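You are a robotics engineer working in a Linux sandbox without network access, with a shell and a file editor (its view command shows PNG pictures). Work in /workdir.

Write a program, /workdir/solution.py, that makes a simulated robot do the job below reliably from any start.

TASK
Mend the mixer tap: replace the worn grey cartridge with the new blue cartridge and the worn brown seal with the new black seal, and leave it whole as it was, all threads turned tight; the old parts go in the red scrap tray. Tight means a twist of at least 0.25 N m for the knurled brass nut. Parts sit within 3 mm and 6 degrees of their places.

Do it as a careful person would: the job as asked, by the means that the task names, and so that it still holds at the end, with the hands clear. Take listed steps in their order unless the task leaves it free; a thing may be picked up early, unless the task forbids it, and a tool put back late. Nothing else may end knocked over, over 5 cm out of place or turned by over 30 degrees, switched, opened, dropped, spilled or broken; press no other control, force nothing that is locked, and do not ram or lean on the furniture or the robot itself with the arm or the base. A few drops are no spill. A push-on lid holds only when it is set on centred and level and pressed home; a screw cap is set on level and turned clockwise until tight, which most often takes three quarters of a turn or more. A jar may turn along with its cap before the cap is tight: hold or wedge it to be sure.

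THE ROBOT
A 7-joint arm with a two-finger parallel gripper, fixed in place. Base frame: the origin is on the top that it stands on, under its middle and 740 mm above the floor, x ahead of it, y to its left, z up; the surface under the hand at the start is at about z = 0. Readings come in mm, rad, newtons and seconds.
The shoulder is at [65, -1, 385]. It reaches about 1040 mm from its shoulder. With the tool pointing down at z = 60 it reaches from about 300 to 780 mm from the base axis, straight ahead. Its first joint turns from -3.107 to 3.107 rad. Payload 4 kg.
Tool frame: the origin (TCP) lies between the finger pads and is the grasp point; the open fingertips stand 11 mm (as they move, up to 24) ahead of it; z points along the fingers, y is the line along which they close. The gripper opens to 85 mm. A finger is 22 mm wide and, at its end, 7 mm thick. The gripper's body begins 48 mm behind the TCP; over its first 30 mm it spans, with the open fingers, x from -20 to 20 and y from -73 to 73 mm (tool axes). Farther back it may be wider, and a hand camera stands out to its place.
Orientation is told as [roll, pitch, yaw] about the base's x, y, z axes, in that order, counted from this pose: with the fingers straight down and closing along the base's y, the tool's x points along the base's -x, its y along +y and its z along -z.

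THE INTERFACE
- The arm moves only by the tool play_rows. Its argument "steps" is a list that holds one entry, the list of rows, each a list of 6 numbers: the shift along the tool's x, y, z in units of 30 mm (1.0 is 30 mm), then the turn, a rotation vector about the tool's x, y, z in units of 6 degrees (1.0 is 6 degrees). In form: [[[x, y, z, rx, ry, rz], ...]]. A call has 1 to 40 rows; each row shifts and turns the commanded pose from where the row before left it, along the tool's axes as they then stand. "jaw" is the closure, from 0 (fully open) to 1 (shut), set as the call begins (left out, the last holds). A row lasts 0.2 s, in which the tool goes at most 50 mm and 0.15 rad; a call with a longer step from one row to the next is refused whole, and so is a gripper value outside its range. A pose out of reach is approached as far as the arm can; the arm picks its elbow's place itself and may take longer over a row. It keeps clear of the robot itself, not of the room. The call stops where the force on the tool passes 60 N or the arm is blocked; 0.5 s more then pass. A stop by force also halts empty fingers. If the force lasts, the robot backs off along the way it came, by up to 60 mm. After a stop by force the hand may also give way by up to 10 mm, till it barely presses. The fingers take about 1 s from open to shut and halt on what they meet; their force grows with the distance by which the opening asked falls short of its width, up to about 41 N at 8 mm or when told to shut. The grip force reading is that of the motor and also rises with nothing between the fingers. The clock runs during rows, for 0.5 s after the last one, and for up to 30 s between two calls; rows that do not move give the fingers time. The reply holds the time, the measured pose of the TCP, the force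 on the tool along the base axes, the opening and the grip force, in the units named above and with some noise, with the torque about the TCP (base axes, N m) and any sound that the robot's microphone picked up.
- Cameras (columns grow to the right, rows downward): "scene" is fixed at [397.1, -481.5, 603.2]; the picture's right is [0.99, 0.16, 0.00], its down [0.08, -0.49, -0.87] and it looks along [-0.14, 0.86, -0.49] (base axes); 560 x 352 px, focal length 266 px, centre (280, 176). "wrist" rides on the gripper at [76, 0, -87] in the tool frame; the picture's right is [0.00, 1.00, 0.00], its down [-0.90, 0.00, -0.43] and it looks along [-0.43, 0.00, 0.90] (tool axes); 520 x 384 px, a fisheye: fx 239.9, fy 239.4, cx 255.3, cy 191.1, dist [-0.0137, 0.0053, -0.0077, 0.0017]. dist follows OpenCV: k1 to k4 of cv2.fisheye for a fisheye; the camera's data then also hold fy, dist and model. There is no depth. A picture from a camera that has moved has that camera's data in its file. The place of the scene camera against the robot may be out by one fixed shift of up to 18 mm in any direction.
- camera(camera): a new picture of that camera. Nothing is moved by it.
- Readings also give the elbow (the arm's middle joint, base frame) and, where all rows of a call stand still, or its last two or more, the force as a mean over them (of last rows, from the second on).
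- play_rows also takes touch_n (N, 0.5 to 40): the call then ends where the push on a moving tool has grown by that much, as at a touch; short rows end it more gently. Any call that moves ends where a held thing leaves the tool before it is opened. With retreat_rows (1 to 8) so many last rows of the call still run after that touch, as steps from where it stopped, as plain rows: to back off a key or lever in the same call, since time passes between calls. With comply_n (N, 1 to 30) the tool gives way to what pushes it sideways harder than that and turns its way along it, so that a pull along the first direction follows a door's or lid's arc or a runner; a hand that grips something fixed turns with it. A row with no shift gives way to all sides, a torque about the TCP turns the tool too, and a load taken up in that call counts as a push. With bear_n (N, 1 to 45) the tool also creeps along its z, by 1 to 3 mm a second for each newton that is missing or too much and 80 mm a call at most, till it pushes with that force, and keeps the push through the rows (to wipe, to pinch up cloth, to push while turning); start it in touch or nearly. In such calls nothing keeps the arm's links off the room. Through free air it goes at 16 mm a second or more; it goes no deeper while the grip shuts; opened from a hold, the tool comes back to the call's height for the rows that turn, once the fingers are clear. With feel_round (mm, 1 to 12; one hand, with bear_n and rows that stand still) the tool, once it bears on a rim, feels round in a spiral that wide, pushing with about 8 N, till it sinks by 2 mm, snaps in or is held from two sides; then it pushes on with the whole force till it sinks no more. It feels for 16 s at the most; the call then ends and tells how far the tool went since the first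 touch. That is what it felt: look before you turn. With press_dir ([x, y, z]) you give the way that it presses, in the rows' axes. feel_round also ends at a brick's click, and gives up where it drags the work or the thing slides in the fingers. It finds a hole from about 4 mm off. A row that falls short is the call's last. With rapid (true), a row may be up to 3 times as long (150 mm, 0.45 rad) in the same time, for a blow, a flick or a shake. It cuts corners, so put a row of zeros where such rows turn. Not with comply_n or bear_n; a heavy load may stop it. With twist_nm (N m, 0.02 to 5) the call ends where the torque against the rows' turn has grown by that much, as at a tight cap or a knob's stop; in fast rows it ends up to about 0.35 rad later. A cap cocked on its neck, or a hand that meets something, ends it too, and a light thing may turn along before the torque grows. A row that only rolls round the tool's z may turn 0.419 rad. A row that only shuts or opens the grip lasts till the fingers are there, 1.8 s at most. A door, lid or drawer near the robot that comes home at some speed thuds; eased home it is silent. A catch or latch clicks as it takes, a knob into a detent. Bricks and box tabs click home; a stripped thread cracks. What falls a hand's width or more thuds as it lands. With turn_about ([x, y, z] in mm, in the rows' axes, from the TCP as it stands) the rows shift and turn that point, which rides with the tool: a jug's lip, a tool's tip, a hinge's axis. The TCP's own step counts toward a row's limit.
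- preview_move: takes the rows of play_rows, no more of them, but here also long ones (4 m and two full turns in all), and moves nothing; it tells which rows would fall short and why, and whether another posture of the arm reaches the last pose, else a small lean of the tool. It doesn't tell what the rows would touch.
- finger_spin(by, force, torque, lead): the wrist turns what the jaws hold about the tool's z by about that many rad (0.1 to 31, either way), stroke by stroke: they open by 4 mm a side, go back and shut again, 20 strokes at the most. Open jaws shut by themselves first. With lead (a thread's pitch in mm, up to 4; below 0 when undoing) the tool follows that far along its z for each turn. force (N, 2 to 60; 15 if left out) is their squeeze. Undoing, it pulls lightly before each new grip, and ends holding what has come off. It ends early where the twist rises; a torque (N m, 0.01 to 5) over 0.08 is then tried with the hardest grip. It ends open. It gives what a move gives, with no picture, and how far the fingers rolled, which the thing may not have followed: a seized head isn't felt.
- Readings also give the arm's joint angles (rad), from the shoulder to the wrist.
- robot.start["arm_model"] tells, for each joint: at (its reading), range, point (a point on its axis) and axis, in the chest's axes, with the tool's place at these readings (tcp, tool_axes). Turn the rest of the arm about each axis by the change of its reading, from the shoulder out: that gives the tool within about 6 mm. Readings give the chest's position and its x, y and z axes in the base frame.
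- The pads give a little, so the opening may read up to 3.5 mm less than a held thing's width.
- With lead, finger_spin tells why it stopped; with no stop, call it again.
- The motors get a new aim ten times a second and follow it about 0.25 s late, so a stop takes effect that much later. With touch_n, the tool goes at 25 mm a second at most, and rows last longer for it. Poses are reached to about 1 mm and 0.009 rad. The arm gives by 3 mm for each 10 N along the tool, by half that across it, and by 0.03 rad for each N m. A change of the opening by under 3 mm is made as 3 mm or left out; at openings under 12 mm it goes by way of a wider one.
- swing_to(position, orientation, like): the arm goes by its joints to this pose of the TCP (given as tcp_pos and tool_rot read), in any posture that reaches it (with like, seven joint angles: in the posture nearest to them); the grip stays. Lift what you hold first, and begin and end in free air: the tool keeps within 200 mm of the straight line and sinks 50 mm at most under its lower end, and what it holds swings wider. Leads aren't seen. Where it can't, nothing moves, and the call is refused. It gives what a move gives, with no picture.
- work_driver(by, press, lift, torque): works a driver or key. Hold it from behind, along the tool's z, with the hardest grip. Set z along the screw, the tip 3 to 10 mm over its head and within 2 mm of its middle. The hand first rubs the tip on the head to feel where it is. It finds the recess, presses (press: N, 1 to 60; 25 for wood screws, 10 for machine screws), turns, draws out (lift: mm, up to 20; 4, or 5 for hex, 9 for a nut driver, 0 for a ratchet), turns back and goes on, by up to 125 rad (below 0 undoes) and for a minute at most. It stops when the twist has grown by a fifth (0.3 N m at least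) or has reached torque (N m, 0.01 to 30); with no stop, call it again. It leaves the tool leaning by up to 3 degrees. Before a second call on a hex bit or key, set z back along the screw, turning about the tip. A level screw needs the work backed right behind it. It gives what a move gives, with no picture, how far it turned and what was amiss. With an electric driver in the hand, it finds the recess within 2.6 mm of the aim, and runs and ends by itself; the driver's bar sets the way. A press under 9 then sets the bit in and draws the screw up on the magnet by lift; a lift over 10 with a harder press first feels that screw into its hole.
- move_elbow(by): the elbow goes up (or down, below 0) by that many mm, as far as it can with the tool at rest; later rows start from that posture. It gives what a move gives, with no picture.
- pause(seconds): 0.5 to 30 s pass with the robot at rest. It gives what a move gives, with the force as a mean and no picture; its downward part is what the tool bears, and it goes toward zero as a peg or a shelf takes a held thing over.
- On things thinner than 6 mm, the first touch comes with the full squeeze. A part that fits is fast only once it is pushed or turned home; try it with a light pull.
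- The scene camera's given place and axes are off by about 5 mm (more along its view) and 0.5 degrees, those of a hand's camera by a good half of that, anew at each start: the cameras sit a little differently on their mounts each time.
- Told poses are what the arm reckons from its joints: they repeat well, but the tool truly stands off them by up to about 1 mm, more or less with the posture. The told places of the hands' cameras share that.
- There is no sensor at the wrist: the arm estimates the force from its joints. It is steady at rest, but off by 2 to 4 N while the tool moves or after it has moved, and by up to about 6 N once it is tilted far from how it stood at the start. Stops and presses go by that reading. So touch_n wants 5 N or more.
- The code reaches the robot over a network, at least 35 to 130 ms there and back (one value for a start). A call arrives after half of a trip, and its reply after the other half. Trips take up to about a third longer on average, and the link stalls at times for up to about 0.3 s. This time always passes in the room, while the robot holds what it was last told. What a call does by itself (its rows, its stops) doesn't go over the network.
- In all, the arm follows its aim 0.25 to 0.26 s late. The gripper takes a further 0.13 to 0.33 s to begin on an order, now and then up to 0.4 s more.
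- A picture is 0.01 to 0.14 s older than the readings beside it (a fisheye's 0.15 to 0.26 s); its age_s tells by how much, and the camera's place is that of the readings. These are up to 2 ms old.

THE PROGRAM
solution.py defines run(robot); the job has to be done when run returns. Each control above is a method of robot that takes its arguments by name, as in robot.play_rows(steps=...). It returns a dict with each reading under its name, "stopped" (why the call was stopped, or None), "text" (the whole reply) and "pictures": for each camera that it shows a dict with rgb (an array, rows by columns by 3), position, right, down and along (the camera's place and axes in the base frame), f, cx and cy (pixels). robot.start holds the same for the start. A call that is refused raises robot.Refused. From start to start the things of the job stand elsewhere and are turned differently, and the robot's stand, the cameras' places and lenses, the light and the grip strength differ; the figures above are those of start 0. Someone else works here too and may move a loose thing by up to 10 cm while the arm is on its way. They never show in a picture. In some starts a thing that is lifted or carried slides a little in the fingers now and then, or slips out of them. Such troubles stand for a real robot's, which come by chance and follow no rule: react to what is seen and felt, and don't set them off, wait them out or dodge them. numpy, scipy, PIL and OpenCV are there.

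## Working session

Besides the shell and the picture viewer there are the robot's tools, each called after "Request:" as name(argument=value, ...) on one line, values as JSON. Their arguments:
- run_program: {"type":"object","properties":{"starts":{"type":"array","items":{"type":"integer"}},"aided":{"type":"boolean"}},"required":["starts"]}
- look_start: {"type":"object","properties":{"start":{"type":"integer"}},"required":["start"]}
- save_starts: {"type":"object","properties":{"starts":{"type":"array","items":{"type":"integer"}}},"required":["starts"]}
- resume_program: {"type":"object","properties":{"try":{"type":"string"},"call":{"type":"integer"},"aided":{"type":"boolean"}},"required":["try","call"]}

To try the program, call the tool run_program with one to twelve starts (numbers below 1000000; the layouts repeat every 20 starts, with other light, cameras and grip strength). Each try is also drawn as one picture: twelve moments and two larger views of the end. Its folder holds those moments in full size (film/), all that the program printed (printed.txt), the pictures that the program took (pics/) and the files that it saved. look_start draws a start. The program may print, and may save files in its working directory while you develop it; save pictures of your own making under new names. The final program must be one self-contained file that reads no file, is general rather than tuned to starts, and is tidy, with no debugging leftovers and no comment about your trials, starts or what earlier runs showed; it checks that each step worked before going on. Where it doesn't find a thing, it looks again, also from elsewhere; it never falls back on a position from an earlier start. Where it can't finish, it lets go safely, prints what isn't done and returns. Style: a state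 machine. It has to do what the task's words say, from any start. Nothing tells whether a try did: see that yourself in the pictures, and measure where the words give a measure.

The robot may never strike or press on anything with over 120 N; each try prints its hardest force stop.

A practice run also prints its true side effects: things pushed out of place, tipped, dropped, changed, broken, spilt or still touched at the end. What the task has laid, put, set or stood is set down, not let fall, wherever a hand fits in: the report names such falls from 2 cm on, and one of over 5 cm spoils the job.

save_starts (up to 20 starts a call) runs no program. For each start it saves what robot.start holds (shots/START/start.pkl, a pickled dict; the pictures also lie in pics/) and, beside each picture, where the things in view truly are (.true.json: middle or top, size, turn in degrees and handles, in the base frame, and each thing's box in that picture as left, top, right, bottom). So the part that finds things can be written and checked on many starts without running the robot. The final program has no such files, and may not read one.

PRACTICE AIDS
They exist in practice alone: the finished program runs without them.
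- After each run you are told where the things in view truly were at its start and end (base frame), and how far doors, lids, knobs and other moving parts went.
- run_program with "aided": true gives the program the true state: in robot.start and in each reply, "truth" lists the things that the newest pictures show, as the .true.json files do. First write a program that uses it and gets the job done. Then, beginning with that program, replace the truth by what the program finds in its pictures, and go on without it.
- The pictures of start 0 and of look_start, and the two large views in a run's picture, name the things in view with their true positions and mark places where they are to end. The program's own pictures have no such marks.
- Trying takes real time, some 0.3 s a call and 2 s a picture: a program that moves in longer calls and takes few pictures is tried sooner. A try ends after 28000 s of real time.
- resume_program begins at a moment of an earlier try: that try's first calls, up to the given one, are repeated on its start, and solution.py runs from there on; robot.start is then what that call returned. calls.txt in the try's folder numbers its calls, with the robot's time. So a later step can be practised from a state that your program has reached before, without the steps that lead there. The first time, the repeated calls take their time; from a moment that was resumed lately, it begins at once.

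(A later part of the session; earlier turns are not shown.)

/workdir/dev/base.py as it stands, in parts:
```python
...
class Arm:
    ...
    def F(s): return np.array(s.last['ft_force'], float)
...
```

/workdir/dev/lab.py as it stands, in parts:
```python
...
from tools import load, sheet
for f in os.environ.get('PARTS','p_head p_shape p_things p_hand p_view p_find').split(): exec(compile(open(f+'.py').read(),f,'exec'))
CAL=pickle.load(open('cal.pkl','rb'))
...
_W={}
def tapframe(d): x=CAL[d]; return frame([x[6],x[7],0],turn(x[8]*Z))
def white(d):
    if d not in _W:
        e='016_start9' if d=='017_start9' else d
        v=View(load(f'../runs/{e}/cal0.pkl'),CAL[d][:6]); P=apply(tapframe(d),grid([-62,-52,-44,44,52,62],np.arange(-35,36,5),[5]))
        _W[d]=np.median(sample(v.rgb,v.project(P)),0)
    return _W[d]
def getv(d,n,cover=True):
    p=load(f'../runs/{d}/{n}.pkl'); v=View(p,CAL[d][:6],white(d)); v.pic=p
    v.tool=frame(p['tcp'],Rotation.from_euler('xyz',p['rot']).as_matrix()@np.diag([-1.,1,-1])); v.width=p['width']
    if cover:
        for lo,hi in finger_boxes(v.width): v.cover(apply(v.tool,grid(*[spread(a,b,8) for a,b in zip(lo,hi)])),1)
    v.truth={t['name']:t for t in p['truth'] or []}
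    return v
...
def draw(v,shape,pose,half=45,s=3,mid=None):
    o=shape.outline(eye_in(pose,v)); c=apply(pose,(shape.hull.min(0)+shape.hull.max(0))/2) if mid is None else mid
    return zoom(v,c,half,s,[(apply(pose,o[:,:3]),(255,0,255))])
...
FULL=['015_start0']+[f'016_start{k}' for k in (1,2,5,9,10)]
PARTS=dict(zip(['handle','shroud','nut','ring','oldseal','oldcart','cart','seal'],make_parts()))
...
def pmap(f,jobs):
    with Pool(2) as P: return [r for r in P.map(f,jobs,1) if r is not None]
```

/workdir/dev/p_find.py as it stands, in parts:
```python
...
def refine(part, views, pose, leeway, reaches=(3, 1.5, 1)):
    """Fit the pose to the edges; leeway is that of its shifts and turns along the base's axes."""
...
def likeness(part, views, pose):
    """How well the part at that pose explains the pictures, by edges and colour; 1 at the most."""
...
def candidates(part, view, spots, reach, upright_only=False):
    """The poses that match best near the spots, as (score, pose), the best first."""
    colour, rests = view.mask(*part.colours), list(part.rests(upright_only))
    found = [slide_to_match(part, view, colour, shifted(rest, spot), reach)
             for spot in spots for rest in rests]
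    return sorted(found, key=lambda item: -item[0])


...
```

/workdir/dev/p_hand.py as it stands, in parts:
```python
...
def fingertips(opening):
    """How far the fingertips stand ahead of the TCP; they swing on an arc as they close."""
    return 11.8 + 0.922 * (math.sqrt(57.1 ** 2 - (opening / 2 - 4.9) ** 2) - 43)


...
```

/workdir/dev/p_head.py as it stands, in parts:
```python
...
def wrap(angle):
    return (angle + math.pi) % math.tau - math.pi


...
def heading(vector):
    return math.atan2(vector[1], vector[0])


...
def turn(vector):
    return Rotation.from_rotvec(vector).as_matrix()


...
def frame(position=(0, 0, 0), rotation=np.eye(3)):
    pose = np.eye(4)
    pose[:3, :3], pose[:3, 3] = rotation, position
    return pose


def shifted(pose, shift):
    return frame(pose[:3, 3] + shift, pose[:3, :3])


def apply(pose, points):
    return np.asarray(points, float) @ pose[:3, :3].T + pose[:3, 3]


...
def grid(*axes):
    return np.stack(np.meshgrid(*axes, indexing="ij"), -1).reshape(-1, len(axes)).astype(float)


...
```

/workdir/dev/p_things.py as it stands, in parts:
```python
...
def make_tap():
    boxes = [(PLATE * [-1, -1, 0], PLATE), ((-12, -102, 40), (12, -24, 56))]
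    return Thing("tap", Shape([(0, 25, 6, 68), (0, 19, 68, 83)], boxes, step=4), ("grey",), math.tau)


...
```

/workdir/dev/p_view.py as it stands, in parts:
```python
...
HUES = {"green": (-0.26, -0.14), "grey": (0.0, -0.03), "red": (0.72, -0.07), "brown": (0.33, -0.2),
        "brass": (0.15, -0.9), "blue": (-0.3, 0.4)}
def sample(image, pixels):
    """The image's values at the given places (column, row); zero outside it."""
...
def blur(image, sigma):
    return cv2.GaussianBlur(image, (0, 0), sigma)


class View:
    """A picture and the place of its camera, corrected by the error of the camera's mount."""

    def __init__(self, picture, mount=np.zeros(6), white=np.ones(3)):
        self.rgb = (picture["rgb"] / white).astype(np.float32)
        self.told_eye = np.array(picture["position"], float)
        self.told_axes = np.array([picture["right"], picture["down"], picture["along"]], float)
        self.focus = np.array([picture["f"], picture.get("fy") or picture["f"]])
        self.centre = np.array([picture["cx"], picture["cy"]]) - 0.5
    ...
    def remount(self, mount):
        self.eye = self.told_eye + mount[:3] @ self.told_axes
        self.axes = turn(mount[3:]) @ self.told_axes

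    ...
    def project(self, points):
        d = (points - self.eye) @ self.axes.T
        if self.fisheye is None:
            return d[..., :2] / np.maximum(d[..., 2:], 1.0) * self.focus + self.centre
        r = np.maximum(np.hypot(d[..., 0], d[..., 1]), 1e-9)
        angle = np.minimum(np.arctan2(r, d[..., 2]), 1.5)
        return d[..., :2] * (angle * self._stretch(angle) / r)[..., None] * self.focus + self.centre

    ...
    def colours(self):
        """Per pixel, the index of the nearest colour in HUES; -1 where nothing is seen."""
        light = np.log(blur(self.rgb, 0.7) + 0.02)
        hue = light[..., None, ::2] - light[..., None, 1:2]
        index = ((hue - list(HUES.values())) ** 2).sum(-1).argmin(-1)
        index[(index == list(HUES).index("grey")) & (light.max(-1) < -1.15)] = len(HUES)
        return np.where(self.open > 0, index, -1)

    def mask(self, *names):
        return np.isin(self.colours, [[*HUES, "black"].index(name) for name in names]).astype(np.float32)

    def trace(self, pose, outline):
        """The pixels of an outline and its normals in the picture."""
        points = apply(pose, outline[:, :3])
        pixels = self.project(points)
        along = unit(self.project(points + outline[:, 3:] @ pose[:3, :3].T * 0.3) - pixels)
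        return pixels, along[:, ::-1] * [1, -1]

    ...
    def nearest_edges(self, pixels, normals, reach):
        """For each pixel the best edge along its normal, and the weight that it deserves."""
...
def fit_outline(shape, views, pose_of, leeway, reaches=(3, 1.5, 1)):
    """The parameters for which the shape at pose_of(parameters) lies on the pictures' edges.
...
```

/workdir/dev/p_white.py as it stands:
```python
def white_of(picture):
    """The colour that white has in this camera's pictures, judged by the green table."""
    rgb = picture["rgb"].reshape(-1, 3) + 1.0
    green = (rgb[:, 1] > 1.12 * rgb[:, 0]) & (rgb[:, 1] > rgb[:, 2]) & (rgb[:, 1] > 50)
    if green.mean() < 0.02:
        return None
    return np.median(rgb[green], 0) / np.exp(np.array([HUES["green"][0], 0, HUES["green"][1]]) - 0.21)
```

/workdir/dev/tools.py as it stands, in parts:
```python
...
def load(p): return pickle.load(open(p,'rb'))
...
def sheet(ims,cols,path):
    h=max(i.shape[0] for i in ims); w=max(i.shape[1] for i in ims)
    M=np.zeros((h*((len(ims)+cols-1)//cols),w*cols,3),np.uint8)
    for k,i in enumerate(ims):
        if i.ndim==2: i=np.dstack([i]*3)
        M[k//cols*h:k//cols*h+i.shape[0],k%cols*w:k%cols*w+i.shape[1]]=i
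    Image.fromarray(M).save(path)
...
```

View /tmp/a.png

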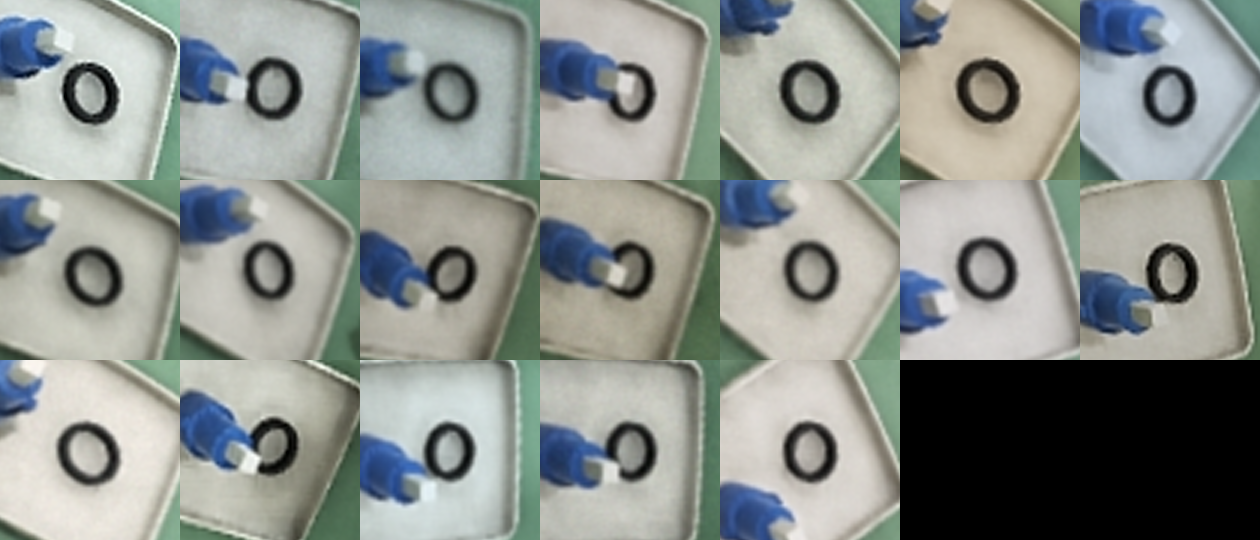

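```bash
cd /workdir/dev; python - <<'EOF'
s=open('p_view.py').read()
s=s.replace('''        index[(index == list(HUES).index("grey")) & (light.max(-1) < -1.15)] = len(HUES)
''','''        value = light.max(-1)
        dark = (value < -1.2) | (value < cv2.morphologyEx(value, cv2.MORPH_CLOSE, np.ones((9, 9))) - 0.55)
        index[dark & (index <= list(HUES).index("grey"))] = len(HUES)
''')
s=s.replace('''class View:''','''def white_of(picture):
    """The colour that white has in this camera's pictures, judged by the green table."""
    rgb = picture["rgb"].reshape(-1, 3) + 1.0
    green = (rgb[:, 1] > 1.12 * rgb[:, 0]) & (rgb[:, 1] > rgb[:, 2]) & (rgb[:, 1] > 50)
    if green.mean() < 0.02:
        return np.percentile(rgb, 90, axis=0)
    return np.median(rgb[green], 0) / np.exp(np.insert(HUES["green"], 1, 0) - 0.3)


class View:''')
open('p_view.py','w').write(s)
s=open('lab.py').read()
i=s.index("        v=View(load(f'../runs/{e}/cal0.pkl')"); j=s.index("    return _W[d]")
s=s[:i]+"        _W[d]=white_of(load(f'../runs/{e}/over0.pkl'))\n"+s[j:]
s=s.replace("p_view p_find'","p_view p_find p_calib'")
open('lab.py','w').write(s)
EOF
rm p_white.py
cat > p_calib.py <<'EOF'


def find_dots(view, points, reach):
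    """The pixels of the handle's red and blue dots near the given points, and how clear they are."""
    pixels, strengths = [], []
    window = grid(*[np.arange(-reach, reach + 1)] * 2)
    for point, channel in zip(points, (0, 2)):
        places = np.round(view.project(point)) + window
        rgb = sample(view.rgb, places).reshape(2 * reach + 1, -1, 3)
        excess = blur(rgb[..., channel] - np.delete(rgb, channel, -1).mean(-1), 0.7)
        peak = np.unravel_index(blur(excess, 1.5).argmax(), excess.shape)
        top = max(excess[peak], 1e-3)
        labels = cv2.connectedComponents((excess > 0.4 * top).astype(np.uint8))[1]
        weights = ((labels == labels[peak]) * np.clip(excess / top - 0.4, 1e-6, 0.4)).ravel()
        pixels.append(weights @ places / weights.sum())
        strengths.append(top)
    return np.array(pixels), min(strengths)


def calibrate(views, tap, dots):
    """The error of the camera's mount and the tap's pose, from views of it from several sides.

    The plate's upper edges and the dots (in the tap's frame) serve as the target. The third result is
    the mean miss of the dots in pixels.
    """
    rim = tap.shape.edges[np.abs(tap.shape.edges[:, 2] - PLATE[2]) < 0.1]
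    rim = rim[(np.abs(rim[:, :2]) > PLATE[:2] - 0.1).any(1) & (np.abs(rim[:, :2]) < PLATE[:2] - 8).any(1)]
    leeway = np.array([3, 3, 6, 0.006, 0.006, 0.006, 10, 10, 0.1, 1.5] + [2] * 6)

    def unpack(values):
        values = values * leeway
        for view in views:
            view.remount(values[:6])
        pose = frame(tap.pose[:3, 3] + values[[6, 7, 9]], turn(values[8] * Z) @ tap.pose[:3, :3])
        return pose, apply(pose, dots + values[10:].reshape(2, 3))

    values = np.zeros(len(leeway))
    seen_dots = [find_dots(view, apply(tap.pose, dots), 22)[0] for view in views]
    for reach in (7, 4, 2, 1.5):
        pose, found = unpack(values)[0], []
        for view in views:
            pixels, normals = view.trace(pose, rim)
            edges, weights = view.nearest_edges(pixels, normals, reach)
            outwards = normals * np.sign(((pixels - view.project(pose[:3, 3])) * normals).sum(1))[:, None]
            weights *= sample(view.mask("green"), edges + 4 * outwards)
            weights *= sample(view.mask("grey"), edges - 3 * outwards)
            found.append((edges, normals, weights))

        def misses(values):
            pose, points = unpack(values)
            parts = [values]
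            for view, seen, (edges, normals, weights) in zip(views, seen_dots, found):
                parts.append(((view.project(apply(pose, rim[:, :3])) - edges) * normals).sum(1) * weights / 0.2)
                parts.append((view.project(points) - seen).ravel() / 0.12)
            return np.concatenate(parts)

        values = least_squares(misses, values, loss="soft_l1", max_nfev=25).x
    pose, points = unpack(values)
    miss = np.mean([np.abs(view.project(points) - seen) for view, seen in zip(views, seen_dots)])
    return values[:6] * leeway[:6], pose, miss
EOF
cat > t14.py <<'EOF'
from lab import *
tap=make_tap()
def job(d):
    V=[getv(d,f'cal{k}') for k in range(6)]
    for v in V: v.remount(np.zeros(6))
    v=getv(d,'over0'); v.remount(np.zeros(6)); F=tapframe(d); t0=time.time()
    p=candidates(tap,v,[apply(F,[0,-20,0])],35,True)[0][1]
    tap.pose=refine(tap,[v],p,[5,5,.01,1e-4,1e-4,.05])
    m,p,miss=calibrate(V,tap,DOTS+106.5*Z)
    S=V[5].truth['chrome shroud']; x=CAL[d]
    return d,np.r_[m,p[:2,3],heading(p[:3,0]),p[2,3]],f"{d[4:]} dm {m[:3]-x[:3]} {np.degrees(m[3:]-x[3:6])} dtap {p[:3,3]-F[:3,3]} {math.degrees(wrap(heading(p[:3,0])-x[8])):.2f} vs truth {p[:2,3]-S['centre'][:2]} miss {miss:.2f} {time.time()-t0:.1f}s"
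R=pmap(job,[d for d in CAL if d[:3]!='017'])
print('\n'.join(r[2] for r in R))
out={r[0]:r[1] for r in R}; out['017_start9']=out['016_start9']; pickle.dump(out,open('cal2.pkl','wb'))
EOF
python t14.py
```

```text
start0 dm [-0.05  0.25 -0.2 ] [-0.01 -0.02  0.04] dtap [ 0.   -0.    0.56] 0.06 vs truth [ 1.27 -0.09] miss 0.12 2.9s
start1 dm [ 0.01  0.12 -0.5 ] [0.02 0.   0.02] dtap [-0.02  0.01  0.38] 0.01 vs truth [-0.44  0.31] miss 0.12 2.3s
start2 dm [ 0.01  0.46 -0.6 ] [-0.02  0.   -0.  ] dtap [0.02 0.02 0.95] -0.02 vs truth [-0.52 -0.09] miss 0.12 2.0s
start4 dm [ 0.02 -0.39  0.88] [0.   0.   0.01] dtap [ 0.02 -0.01 -0.96] 0.01 vs truth [-0.18  0.57] miss 0.23 2.5s
start5 dm [ 0.03  0.35 -0.59] [ 0.01  0.01 -0.02] dtap [0.   0.02 0.96] -0.02 vs truth [-0.13  0.23] miss 0.18 2.0s
start6 dm [0.07 0.14 0.63] [-0.03  0.01  0.  ] dtap [-0.02 -0.01  0.34] -0.01 vs truth [ 0.77 -0.18] miss 1.21 2.4s
start9 dm [ 0.1   0.16 -0.04] [-0.02  0.03 -0.05] dtap [0.   0.03 0.33] -0.05 vs truth [0.88 1.14] miss 0.13 2.2s
start10 dm [-0.13 -0.37  1.18] [-0.02 -0.05  0.12] dtap [-0.01  0.01 -0.97] 0.12 vs truth [-0.59 -0.46] miss 0.15 2.2s
start15 dm [ 0.03  0.07 -0.11] [ 0.    0.01 -0.02] dtap [0.01 0.03 0.04] -0.02 vs truth [0.19 0.54] miss 0.08 1.9s
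start23 dm [-0.01  0.86 -1.68] [ 0.01 -0.    0.01] dtap [-0.02  0.    2.32] 0.04 vs truth [-1.02  0.18] miss 0.17 2.4s
start27 dm [ 0.07 -0.98  1.81] [ 0.03  0.02 -0.02] dtap [-0.02  0.02 -1.93] -0.02 vs truth [-0.49 -0.03] miss 0.68 2.4s
start28 dm [ 0.07 -0.18  0.5 ] [ 0.01  0.02 -0.01] dtap [-0.02 -0.01 -0.08] 0.00 vs truth [-0.63  0.54] miss 0.14 2.5s
start31 dm [ 0.07 -2.32  5.49] [-0.03  0.02 -0.03] dtap [-0.01  0.01 -5.67] -0.02 vs truth [ 1.58 -0.34] miss 0.22 2.3s
start32 dm [-0.03  0.19 -0.7 ] [ 0.   -0.02  0.05] dtap [-0.02 -0.01  0.33] 0.06 vs truth [-0.7   0.38] miss 0.68 2.4s
start33 dm [-0.03  0.08  0.05] [-0.02 -0.01  0.04] dtap [-0.01  0.02 -0.09] 0.05 vs truth [-0.48  1.34] miss 0.11 2.6s
start34 dm [ 0.07 -0.34 -0.54] [ 0.08  0.02 -0.04] dtap [-0.01  0.01 -0.16] -0.09 vs truth [-0.27 -0.64] miss 0.09 1.7s
start36 dm [0.02 0.08 0.15] [-0.02  0.    0.  ] dtap [0.01 0.02 0.06] 0.00 vs truth [1.34 0.73] miss 0.16 2.4s
start37 dm [ 0.03 -0.19  0.13] [ 0.01  0.01 -0.01] dtap [-0.01  0.02 -0.47] -0.03 vs truth [ 0.17 -1.35] miss 0.20 2.1s
start38 dm [-0.   -0.1  -0.39] [ 0.03 -0.01  0.03] dtap [-0.01  0.   -0.  ] 0.05 vs truth [-0.36 -0.6 ] miss 0.09 2.0s
```

```bash
cd /workdir/dev; python - <<'EOF'
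s=open('p_calib.py').read()
s=s.replace("10, 10, 0.1, 1.5] + [2] * 6)","10, 10, 0.1] + [2] * 6)")
s=s.replace("frame(tap.pose[:3, 3] + values[[6, 7, 9]], turn","frame(tap.pose[:3, 3] + [*values[6:8], 0], turn").replace("values[10:]","values[9:]")
s=s.replace('''    seen_dots = [find_dots(view, apply(tap.pose, dots), 22)[0] for view in views]
    for reach in (7, 4, 2, 1.5):
        pose, found = unpack(values)[0], []
''','''    for reach, loss in ((7, "soft_l1"), (4, "soft_l1"), (2, "cauchy"), (1.5, "cauchy")):
        (pose, points), found = unpack(values), []
        seen_dots = [find_dots(view, points, round(3 * reach) + 4)[0] for view in views]
''').replace('loss="soft_l1", max_nfev','loss=loss, max_nfev').replace("miss = np.mean(","miss = np.median(").replace("the mean miss","the median miss")
open('p_calib.py','w').write(s)
EOF
python t14.py; sed -i "s/cal.pkl/cal2.pkl/" lab.py
```

```text
start0 dm [-0.14 -0.05  0.31] [ 0.01 -0.04  0.07] dtap [ 0.01 -0.    0.  ] 0.10 vs truth [ 1.27 -0.09] miss 0.09 2.2s
start1 dm [ 0.05 -0.04 -0.15] [0.02 0.01 0.01] dtap [-0.02  0.    0.  ] -0.01 vs truth [-0.44  0.31] miss 0.06 2.0s
start2 dm [0.03 0.09 0.24] [-0.03  0.01 -0.  ] dtap [ 0.04  0.02 -0.  ] -0.02 vs truth [-0.51 -0.08] miss 0.06 2.7s
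start4 dm [-0.18 -0.21 -0.04] [ 0.04 -0.04  0.02] dtap [-0.02  0.02  0.  ] 0.03 vs truth [-0.21  0.6 ] miss 0.15 2.4s
start5 dm [ 0.01 -0.15  0.28] [ 0.03  0.02 -0.06] dtap [-0.01  0.02  0.  ] -0.08 vs truth [-0.14  0.22] miss 0.08 1.6s
start6 dm [ 0.11 -0.03  0.93] [-0.02  0.03 -0.05] dtap [-0.02 -0.01 -0.  ] -0.05 vs truth [ 0.76 -0.18] miss 0.09 2.0s
start9 dm [0.06 0.   0.26] [-0.01  0.02 -0.02] dtap [-0.01  0.03  0.  ] -0.03 vs truth [0.88 1.15] miss 0.08 1.8s
start10 dm [-0.15  0.14  0.32] [-0.04 -0.05  0.14] dtap [-0.01  0.01 -0.  ] 0.15 vs truth [-0.59 -0.46] miss 0.13 2.3s
start15 dm [ 0.05  0.02 -0.07] [ 0.01  0.02 -0.03] dtap [ 0.01  0.03 -0.  ] -0.03 vs truth [0.19 0.54] miss 0.05 1.7s
start23 dm [-0.01 -0.15  0.42] [ 0.01 -0.    0.03] dtap [-0.02  0.   -0.  ] 0.06 vs truth [-1.02  0.18] miss 0.05 2.4s
start27 dm [ 0.1  -0.18  0.07] [ 0.04  0.03 -0.04] dtap [-0.02  0.02 -0.  ] -0.04 vs truth [-0.49 -0.03] miss 0.10 2.7s
start28 dm [ 0.03 -0.13  0.43] [ 0.01 -0.    0.05] dtap [-0.02 -0.01  0.  ] 0.06 vs truth [-0.63  0.53] miss 0.07 2.2s
start31 dm [0.1  0.22 0.39] [-0.05  0.04 -0.11] dtap [0.03 0.   0.  ] -0.13 vs truth [ 1.63 -0.34] miss 0.13 2.1s
start32 dm [-0.06  0.01 -0.41] [ 0.01 -0.03  0.06] dtap [-0.01 -0.01  0.  ] 0.07 vs truth [-0.7   0.37] miss 0.07 1.9s
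start33 dm [ 0.01  0.12 -0.02] [-0.02  0.    0.01] dtap [-0.01  0.02 -0.  ] 0.02 vs truth [-0.48  1.33] miss 0.05 2.0s
start34 dm [ 0.11 -0.4  -0.68] [ 0.11  0.04 -0.07] dtap [-0.01 -0.01 -0.  ] -0.12 vs truth [-0.27 -0.66] miss 0.06 1.9s
start36 dm [0.   0.16 0.23] [-0.04  0.01 -0.02] dtap [ 0.02  0.03 -0.  ] -0.00 vs truth [1.35 0.73] miss 0.09 1.9s
start37 dm [-0.04  0.17 -0.28] [-0.02 -0.01  0.05] dtap [-0.04  0.02 -0.  ] 0.02 vs truth [ 0.14 -1.35] miss 0.05 2.2s
start38 dm [-0.07 -0.15 -0.38] [ 0.04 -0.03  0.07] dtap [-0.01  0.   -0.  ] 0.09 vs truth [-0.36 -0.6 ] miss 0.07 1.7s
```

```bash
cd /workdir/dev; cat > t15.py <<'EOF'
from lab import *
def job(d):
    F=tapframe(d); out=[]; ims=[]
    for k,n in [('handle','handle_tap'),('shroud','shroud_tap'),('nut','nut_tap'),('ring','ring_tap'),('oldseal','oldseal_tap'),('oldcart','oldcart_tap'),('cart','cart_done'),('seal','seal_done'),('ring','ring_done'),('nut','nut_done'),('shroud','shroud_done'),('handle','handle_done')]:
        try: v=getv(d,n)
        except Exception: out.append('-'.ljust(30)); continue
        part=PARTS[k]; p0=shifted(F,part.seat*Z)
        p=refine(part,[v],p0,[2,2,.01,1e-4,1e-4,.1]); e=F[:3,:3].T@(p-p0)[:3,3]
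        pz=refine(part,[v],p0,[.3,.3,4,1e-4,1e-4,.1],(5,3,1.5,1))
        out.append(f'{e[0]:5.1f}{e[1]:5.1f} z{pz[2,3]-part.seat:4.1f} y{math.degrees(wrap(heading(p[:3,0])-heading(F[:3,0]))):3.0f} L{likeness(part,[v],p):.2f}'.ljust(30))
        ims.append(draw(v,part.shape,p,52,1.25,mid=apply(p0,[0,0,part.shape.height*.7])))
    return d,out,ims
R=pmap(job,FULL+['016_start4','016_start15'])
names='handle shroud nut ring oldseal oldcart cart seal ring nut shroud handle'.split()
for i in range(12): print(names[i].ljust(8),''.join(r[1][i] for r in R[:6]))
sheet([i for r in R[:3] for i in r[2]],12,'/tmp/a.png')
EOF
python t15.py
```

```text
handle     0.4  0.2 z 2.0 y -0 L0.26    -0.1 -0.6 z 0.5 y -0 L0.29     0.4 -0.5 z 1.6 y -0 L0.25     0.4 -0.4 z 0.9 y  0 L0.32    -0.1 -0.3 z 0.8 y  0 L0.35     0.1  0.6 z 1.9 y -0 L0.28   
shroud    -0.1  1.2 z 2.7 y -0 L0.24     0.9  1.1 z 1.8 y -0 L0.22     0.1  1.7 z 3.1 y -0 L0.25    -0.1  0.9 z 2.3 y  0 L0.24    -0.2  1.1 z 1.8 y  0 L0.26    -0.1  1.1 z 2.2 y  0 L0.25   
nut        0.1  0.4 z 0.5 y  3 L0.26     0.1  0.1 z-0.2 y -3 L0.28     0.2  0.6 z 0.7 y  5 L0.25     0.4  0.3 z 0.5 y -5 L0.29    -0.2 -0.1 z-0.6 y  4 L0.31    -0.0  0.0 z-0.8 y -6 L0.31   
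ring       0.0  0.1 z 0.1 y  0 L0.22     0.3 -0.5 z-0.9 y -0 L0.24     0.2 -0.0 z 0.2 y -0 L0.30    -0.1  0.3 z 0.5 y  0 L0.23    -0.2 -0.4 z-0.7 y  0 L0.24     0.4  0.1 z 0.4 y -0 L0.27   
oldseal   -0.2  0.3 z 0.1 y -0 L0.15    -0.1 -1.0 z-2.6 y  0 L0.14     0.2 -0.1 z-0.8 y -0 L0.13     0.4  0.4 z 0.0 y -0 L0.15    -0.5 -0.0 z-0.9 y -0 L0.16    -0.5 -0.1 z-0.4 y -0 L0.16   
oldcart   -0.7  1.3 z 2.1 y -2 L0.21    -1.5  0.7 z 1.1 y  2 L0.25    -1.5 -0.3 z 1.8 y  5 L0.15    -0.3  1.3 z 3.0 y -2 L0.24    -1.5  0.2 z-2.3 y -4 L0.21    -0.8  0.6 z 1.7 y  0 L0.16   
cart      -1.3  0.2 z-0.7 y  2 L0.20    -1.1 -0.6 z-1.1 y  1 L0.20     0.9  0.1 z 0.5 y -2 L0.18     0.4  0.1 z 0.3 y -0 L0.22    -0.4  0.4 z 1.1 y -2 L0.26     0.4 -0.3 z-0.7 y -1 L0.19   
seal      -0.4  0.1 z-0.3 y -0 L0.11    -0.2 -0.8 z-1.8 y -0 L0.09     1.0 -0.5 z-1.0 y  0 L0.08    -0.1 -1.5 z-3.4 y  0 L0.02    -0.4  0.3 z 0.2 y -0 L0.10     1.4  0.1 z-0.1 y -0 L0.10   
ring      -0.7 -0.4 z-0.3 y  0 L0.23    -1.7 -0.3 z-0.6 y  0 L0.26     1.5  0.9 z 1.0 y -0 L0.29     0.1 -1.2 z-2.5 y -0 L0.04    -0.5 -0.9 z-1.1 y  0 L0.24     1.6  1.3 z 2.5 y -0 L0.26   
nut       -0.5  0.5 z 0.4 y -0 L0.30    -0.2 -1.4 z-1.6 y  5 L0.30     0.3  0.9 z 1.3 y  5 L0.28    -0.1  1.3 z 2.3 y  0 L0.31     0.5  0.6 z 0.1 y -1 L0.35     0.6  0.5 z 0.8 y -1 L0.30   
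shroud    -0.2  0.2 z 0.1 y  3 L0.04     1.1  0.8 z 1.6 y -0 L0.22     0.7  1.0 z 1.5 y -0 L0.23    -0.4  0.9 z 1.3 y  0 L0.28    -1.0  0.9 z 0.1 y -0 L0.26     0.6  1.1 z 2.1 y -0 L0.27   
handle    -0.1  0.2 z 0.9 y  0 L0.34    -0.3 -0.6 z-1.3 y  0 L0.32     0.0 -0.7 z-0.5 y -1 L0.32    -0.0  0.4 z 1.4 y  0 L0.36    -0.9 -0.4 z 0.2 y  0 L0.31     1.0  0.5 z 1.1 y -1 L0.37   
```

View /tmp/a.png

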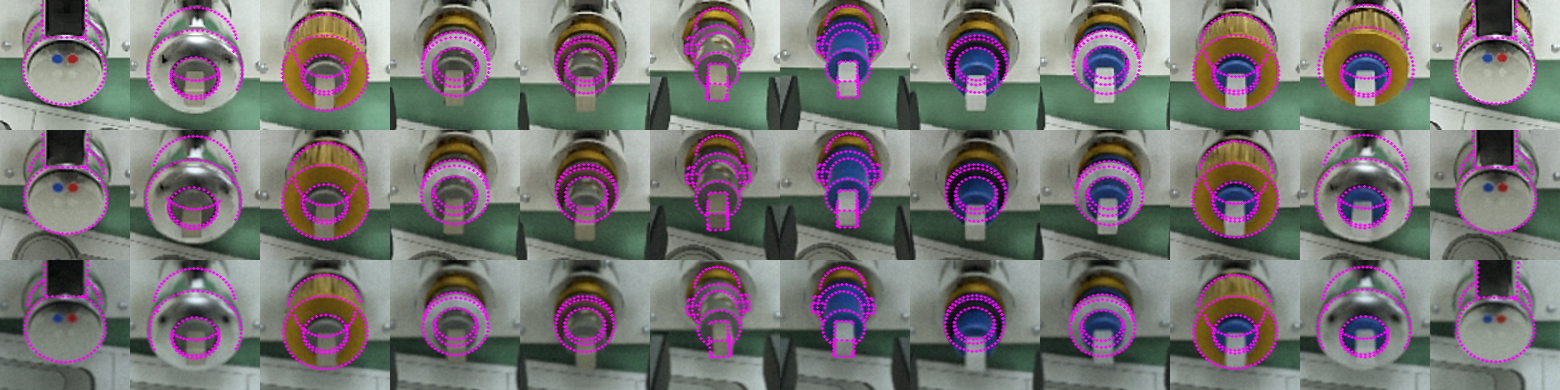

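```bash
cd /workdir/dev; cat > t16.py <<'EOF'
from lab import *
def nominal(part,k):
    z=fingertips(part.width)+max(part.waist-9,.9)
    return frame([0,0,z],DOWN@turn(-math.pi/2*Z))
def fit_held(part,v,held,lee):
    mid=apply(held,part.waist*Z)
    def f(x):
        R=turn([0,x[3],0])@turn(x[4]*held[:3,2]); S=np.diag([1+x[5],min(1,(v.width+1+x[6])/part.width) if 'seal' in part.name else 1,1])
        return frame(mid+x[:3]+R@S@(held[:3,3]-mid),R@S@held[:3,:3])
    x=fit_outline(part.shape,[v],lambda x:v.tool@f(x),np.array(lee),(7,4,2,1.2))
    return x,v.tool@f(x)
def job(a):
    d,k=a; part=PARTS[k]; out=f'{k:7s}{d[9:]:3s}'; ims=[]
    for n in ('grip','up','over','on_grip','on_up','on_over'):
        try: v=getv(d,f'{k}_{n}')
        except Exception: continue
        s='seal' in k
        x,p=fit_held(part,v,nominal(part,k),[2,1,.3,.01,.1 if part.symmetry else 1e-4,.2 if s else 1e-4,2 if s else 1e-4])
        y,q=fit_held(part,v,nominal(part,k),[2,1,3,.1,.1 if part.symmetry else 1e-4,.2 if s else 1e-4,2 if s else 1e-4])
        out+=f'|{x[0]:4.1f}{x[1]:5.1f}'+(f'{math.degrees(x[4]):3.0f}' if part.symmetry else '')+f' L{100*likeness(part,[v],p):2.0f} ({y[0]:4.1f}{y[2]:5.1f}{math.degrees(y[3]):3.0f})'+(f's{x[5]:.2f} {x[6]:.1f}' if s else '')
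        if n in('on_grip','on_up'): ims.append(draw(v,part.shape,p,65,1,mid=apply(v.tool,[8,0,10])))
    return out,ims
if __name__=='__main__':
    R=pmap(job,[(d,k) for k in ('handle','shroud','nut','ring','cart','seal') for d in FULL])
    print('\n'.join(r[0] for r in R)); sheet([i for r in R for i in (r[1]+[np.zeros((9,9,3),np.uint8)]*2)[:2]],12,'/tmp/a.png')
EOF
python t16.py
```

```text
handle 0  | 0.6 -0.9 -1 L26 (-0.8  3.0 -0)|-0.2 -1.0 -1 L20 (-2.0 -0.0 -7)|-0.0 -0.4 -1 L32 (-0.0 -0.2 -4)|-0.2 -0.3  0 L25 (-0.7  2.9 -1)|-1.0 -0.3  1 L24 (-1.8  2.7 -1)|-0.9 -0.1  1 L25 (-3.3  4.1 -3)
handle 1  | 0.6 -0.6 -1 L26 (-0.1  0.4 -3)| 0.1 -0.9 -1 L23 (-0.6 -0.2 -6)|-0.0  0.1 -0 L32 (-0.2 -0.3 -4)|-0.3 -0.1 -0 L27 (-0.1  1.9 -1)|-0.5  0.3 -0 L24 (-3.3  3.2 -3)|-0.6 -1.4 -1 L23 (-1.0  1.9 -3)
handle 2  | 0.9  0.0  0 L22 (-0.1 -1.0 -5)| 0.7  0.3  1 L20 (-0.0 -0.4 -3)| 0.0  0.1  0 L33 (-0.4 -0.5 -4)|-0.6 -0.1 -0 L28 (-0.5  2.2 -1)|-0.4  0.8  1 L23 (-0.7  1.9 -1)| 0.6  1.3  1 L19 (-0.5  0.8 -1)
handle 5  | 0.6 -0.4 -0 L24 (-0.4  1.0  0)|-0.4 -0.1 -0 L23 (-0.7 -0.3 -2)|-0.7 -0.6 -1 L31 (-0.9 -1.0 -4)|-0.4 -0.3 -0 L30 (-0.3  2.4 -1)|-0.3  0.4  1 L23 (-0.5  1.7 -2)| 0.1  1.0  1 L21 (-1.9  0.6 -7)
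handle 9  | 0.4 -0.5 -0 L25 (-2.1  1.0 -6)| 0.5  1.1  1 L20 (-3.0  2.1 -5)|-0.7 -0.7 -0 L34 (-1.2 -0.6 -3)|-0.7 -0.0 -0 L31 (-0.8  2.1 -1)|-0.9  1.0  1 L23 (-1.2  1.7 -2)| 0.6 -0.0  0 L24 (-1.8  2.6 -4)
handle 10 | 0.2  0.5  0 L26 ( 0.4 -1.4 -3)|-0.0  0.2 -0 L24 ( 0.0 -1.2 -3)|-0.3  0.0 -0 L40 (-0.3 -0.4 -4)|-0.4  0.2 -0 L41 (-0.7  1.6 -1)|-0.5  0.5  0 L31 (-0.6  1.2 -2)|-0.1 -0.3 -0 L26 (-2.5  3.0 -4)
shroud 0  | 0.2  0.0 L17 (-0.1  0.5 -0)|-0.0  0.1 L24 (-0.6  2.1 -0)|-0.0 -0.1 L20 (-0.6  2.2  0)| 0.3  0.2 L25 ( 0.1  0.8  1)|-0.0  0.5 L 2 ( 0.6 -0.3  1)| 0.3 -0.5 L-0 ( 0.3  0.2  2)
shroud 1  | 0.1 -0.2 L16 (-0.5  1.5  1)| 0.5  0.2 L20 (-0.3  2.0  0)| 0.1  0.1 L17 (-0.7  2.0  0)|-0.0  0.1 L23 (-0.3  1.2  1)| 0.6  0.1 L20 ( 0.1  1.3  0)| 0.4 -0.0 L24 ( 0.1  1.3  0)
shroud 2  |-0.4 -0.1 L16 (-0.9  0.8 -0)|-0.1 -0.3 L24 (-0.7  1.7  0)|-0.2 -0.2 L18 (-1.0  2.0  0)| 0.0  0.0 L23 (-0.6  1.8  1)| 0.2 -0.3 L21 (-0.5  1.8  0)| 0.3  0.2 L22 (-0.1  1.4 -0)
shroud 5  |-0.7 -0.5 L16 (-1.1  0.8  1)|-1.1 -0.4 L27 (-1.4  1.2  0)|-1.4 -0.1 L22 (-1.3  1.8  1)|-0.5 -0.4 L23 (-0.7  0.9  0)|-0.5 -0.2 L21 (-0.8  0.8  0)|-0.3 -0.1 L27 (-0.5  0.9  0)
shroud 9  |-0.3  0.1 L18 (-1.1  1.7  0)|-0.3  0.3 L27 (-0.7  1.6  0)|-0.4 -0.0 L19 (-0.4  2.5  2)|-0.8  0.1 L24 (-1.2  1.5  1)|-0.4  0.1 L20 (-0.8  1.6  0)|-0.1 -0.0 L27 (-0.6  1.4 -0)
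shroud 10 |-0.6 -0.6 L17 (-0.2  0.6  2)|-0.4 -0.5 L25 (-0.8  1.6  0)|-0.5 -0.1 L19 (-1.1  1.6  0)|-0.6 -0.2 L26 (-1.1  1.7  1)|-0.7  0.1 L26 (-1.0  1.2  0)|-0.8 -0.4 L24 (-1.3  2.0  1)
nut    0  |-0.2 -0.2 L29 (-0.4  1.9  1)|-0.9  0.2 L31 (-0.9  2.1 -1)|-0.7 -0.1 L38 (-0.8  2.1 -1)| 0.3 -0.3 L43 (-0.3  1.6  1)|-0.2 -0.3 L29 (-0.5  1.7  0)|-0.3  0.1 L29 (-0.7  1.6  1)
nut    1  |-0.3  0.5 L27 (-0.7  2.3  1)|-1.1  0.2 L25 (-1.7  2.5 -0)|-1.2  0.4 L36 (-1.6  2.6 -1)|-0.7  0.6 L39 (-1.2  2.3 -1)|-1.2  0.3 L26 (-1.8  2.4  0)|-0.8  0.3 L25 (-1.5  2.5  0)
nut    2  |-0.7  0.2 L29 (-1.1  3.1  1)|-1.8  0.0 L24 (-2.5  4.1 -0)|-1.2 -0.1 L38 (-1.7  3.0 -1)|-1.4  0.3 L38 (-2.0  2.6 -1)|-2.0  0.3 L32 (-2.7  3.4 -2)|-2.3 -0.1 L26 (-3.3  4.6  1)
nut    5  |-0.0 -0.1 L29 (-0.3  1.5  1)|-0.7 -0.2 L25 (-1.2  2.1  0)|-0.3 -0.1 L35 (-0.3  1.6 -1)|-1.6 -0.0 L41 (-1.9  1.6 -1)|-2.2 -0.2 L26 (-2.6  2.1 -0)|-1.1 -0.3 L28 (-1.9  1.7  0)
nut    9  |-0.6  0.2 L34 (-0.8  2.8  1)|-1.0  0.2 L29 (-1.5  2.9  0)|-0.5 -0.0 L45 (-0.8  2.5 -2)|-1.5 -0.2 L39 (-1.8  2.4 -0)|-2.0 -0.0 L30 (-2.4  2.9  0)|-1.5  0.0 L27 (-2.2  3.0  0)
nut    10 |-0.2 -0.2 L31 (-0.7  2.3  0)|-1.2  0.2 L24 (-2.0  3.6 -1)|-1.4  0.1 L39 (-1.8  3.2 -0)|-1.5  0.0 L41 (-2.0  2.6  0)|-1.5 -0.1 L26 (-2.3  2.9  0)|-1.6 -0.1 L28 (-2.4  3.1  0)
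ring   0  | 1.0  0.3 L14 ( 0.9  0.6  2)| 1.2  0.1 L27 (-0.4  3.4 -1)| 1.3  0.2 L38 (-0.7  3.7 -3)| 0.7 -0.0 L44 (-1.3  3.0 -3)| 0.5 -0.2 L29 (-0.8  2.3 -2)| 0.4 -0.1 L24 (-0.1  0.8 -2)
ring   1  | 0.1  0.6 L12 (-0.2  0.6 -0)| 0.8  0.2 L24 (-0.9  3.0 -1)| 0.6  0.2 L41 (-1.2  3.2 -3)|-0.2  0.3 L45 (-2.3  3.7 -3)| 0.2  0.3 L24 (-2.0  4.0 -4)| 0.0  0.4 L25 (-1.7  2.9 -2)
ring   2  | 1.0  0.3 L16 ( 0.1  2.3  4)| 1.1  0.2 L22 ( 0.1  1.7 -1)| 0.7  0.2 L44 (-1.3  3.7 -3)|-0.6 -0.2 L48 (-2.6  3.7 -3)|-0.4  0.2 L35 (-1.8  2.8 -2)|-0.2  0.0 L26 (-0.9  1.1 -1)
ring   5  |-0.8 -0.0 L13 (-1.8  2.6  4)|-0.9 -0.4 L28 (-2.6  2.5 -3)|-1.2  0.0 L40 (-3.3  3.7 -3)|-0.3 -0.1 L47 (-2.7  4.3 -4)| 0.3 -0.1 L26 (-1.6  3.4 -3)| 0.2 -0.2 L28 (-0.7  1.6 -2)
ring   9  |-0.3  0.1 L13 (-1.0  2.2  5)|-0.4  0.2 L29 (-1.6  1.9 -2)|-0.8  0.2 L40 (-2.8  3.6 -3)|-0.2 -0.1 L48 (-2.7  4.0 -4)| 0.0  0.1 L30 (-1.6  2.8 -2)|-0.0 -0.0 L28 (-1.3  1.9 -2)
ring   10 |-0.3 -0.2 L16 (-1.3  2.1  1)|-0.3  0.2 L28 (-1.2  1.4  0)|-0.1  0.2 L37 (-1.8  3.1 -3)| 0.5 -0.2 L45 (-2.2  4.5 -4)| 0.3  0.1 L30 (-1.8  3.6 -3)| 0.3  0.3 L28 (-0.9  1.9 -1)
cart   0  |-1.1 -0.1  0 L 9 (-2.2  1.9 -2)|-1.1 -0.2  1 L 8 (-1.5  0.7 -2)| 0.3  0.3  0 L11 (-2.5  4.6  2)
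cart   1  |-0.5  0.4  0 L 8 (-0.6  0.2 -3)|-0.5  0.4 -1 L 9 (-1.2  1.4 -3)| 0.2  0.1  0 L10 (-1.3  2.4  1)
cart   2  |-1.1 -0.2 -1 L 7 ( 0.2 -1.7 -4)|-1.1 -0.2 -1 L 7 ( 0.3 -1.4 -4)|-0.4 -0.1 -1 L 7 (-0.3 -0.2  0)
cart   5  |-1.7  0.3  1 L 7 (-3.1  2.1 -1)|-1.7 -0.2 -1 L 7 (-3.5  2.7 -1)|-0.5 -0.3 -1 L10 (-2.0  2.4  1)
cart   9  |-1.8 -0.1  1 L 8 (-3.6  2.9 -2)|-1.7 -0.2  0 L 8 (-2.2  0.8 -3)|-0.8  0.1 -1 L 9 (-3.5  4.3  2)
cart   10 |-0.7 -0.3 -1 L 8 (-1.0  0.6 -2)|-0.8 -0.2 -0 L 9 (-0.2 -0.4 -3)|-0.3 -0.0 -1 L 9 (-2.7  4.2  2)
seal   0  | 1.0 -0.3 L43 ( 0.2  1.1  1)s-0.01 -1.0| 1.5  0.0 L19 ( 0.5  1.4 -0)s-0.19 -6.2| 0.5  0.2 L16 (-0.3  1.3 -2)s0.02 -6.0
seal   1  | 1.1  0.4 L36 ( 0.0  1.5 -0)s-0.02 -1.4| 1.4  0.1 L27 ( 0.2  1.6  2)s0.02 -3.5| 2.1  0.1 L28 ( 0.4  2.8 -9)s0.08 -3.0
seal   2  | 0.3 -0.2 L33 ( 0.4  1.2-23)s-0.02 -2.7| 0.9 -0.1 L19 ( 0.0  1.6 -5)s0.08 -4.2| 0.9  0.3 L26 ( 0.5  1.4-24)s-0.01 -1.9
seal   5  |-1.3  0.2 L35 (-1.0 -0.3 -3)s-0.01 -2.1|-1.3  0.2 L30 (-1.0 -0.1 -6)s-0.01 -2.5|-0.0 -0.2 L27 (-0.3  0.6 -5)s0.09 -2.1
seal   9  |-0.3  0.3 L42 (-0.6  0.4 -1)s-0.02 -1.6| 0.2  0.1 L40 (-0.4  0.9 -4)s-0.02 -1.7| 1.1 -0.1 L32 ( 0.3  1.0-22)s0.08 -2.4
seal   10 | 0.5  0.1 L36 ( 0.6  1.2-19)s-0.03 -1.2| 0.9  0.2 L27 ( 0.4  1.8-13)s0.00 -3.9| 0.9 -0.0 L25 ( 0.5  1.8-15)s0.00 -3.8
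```

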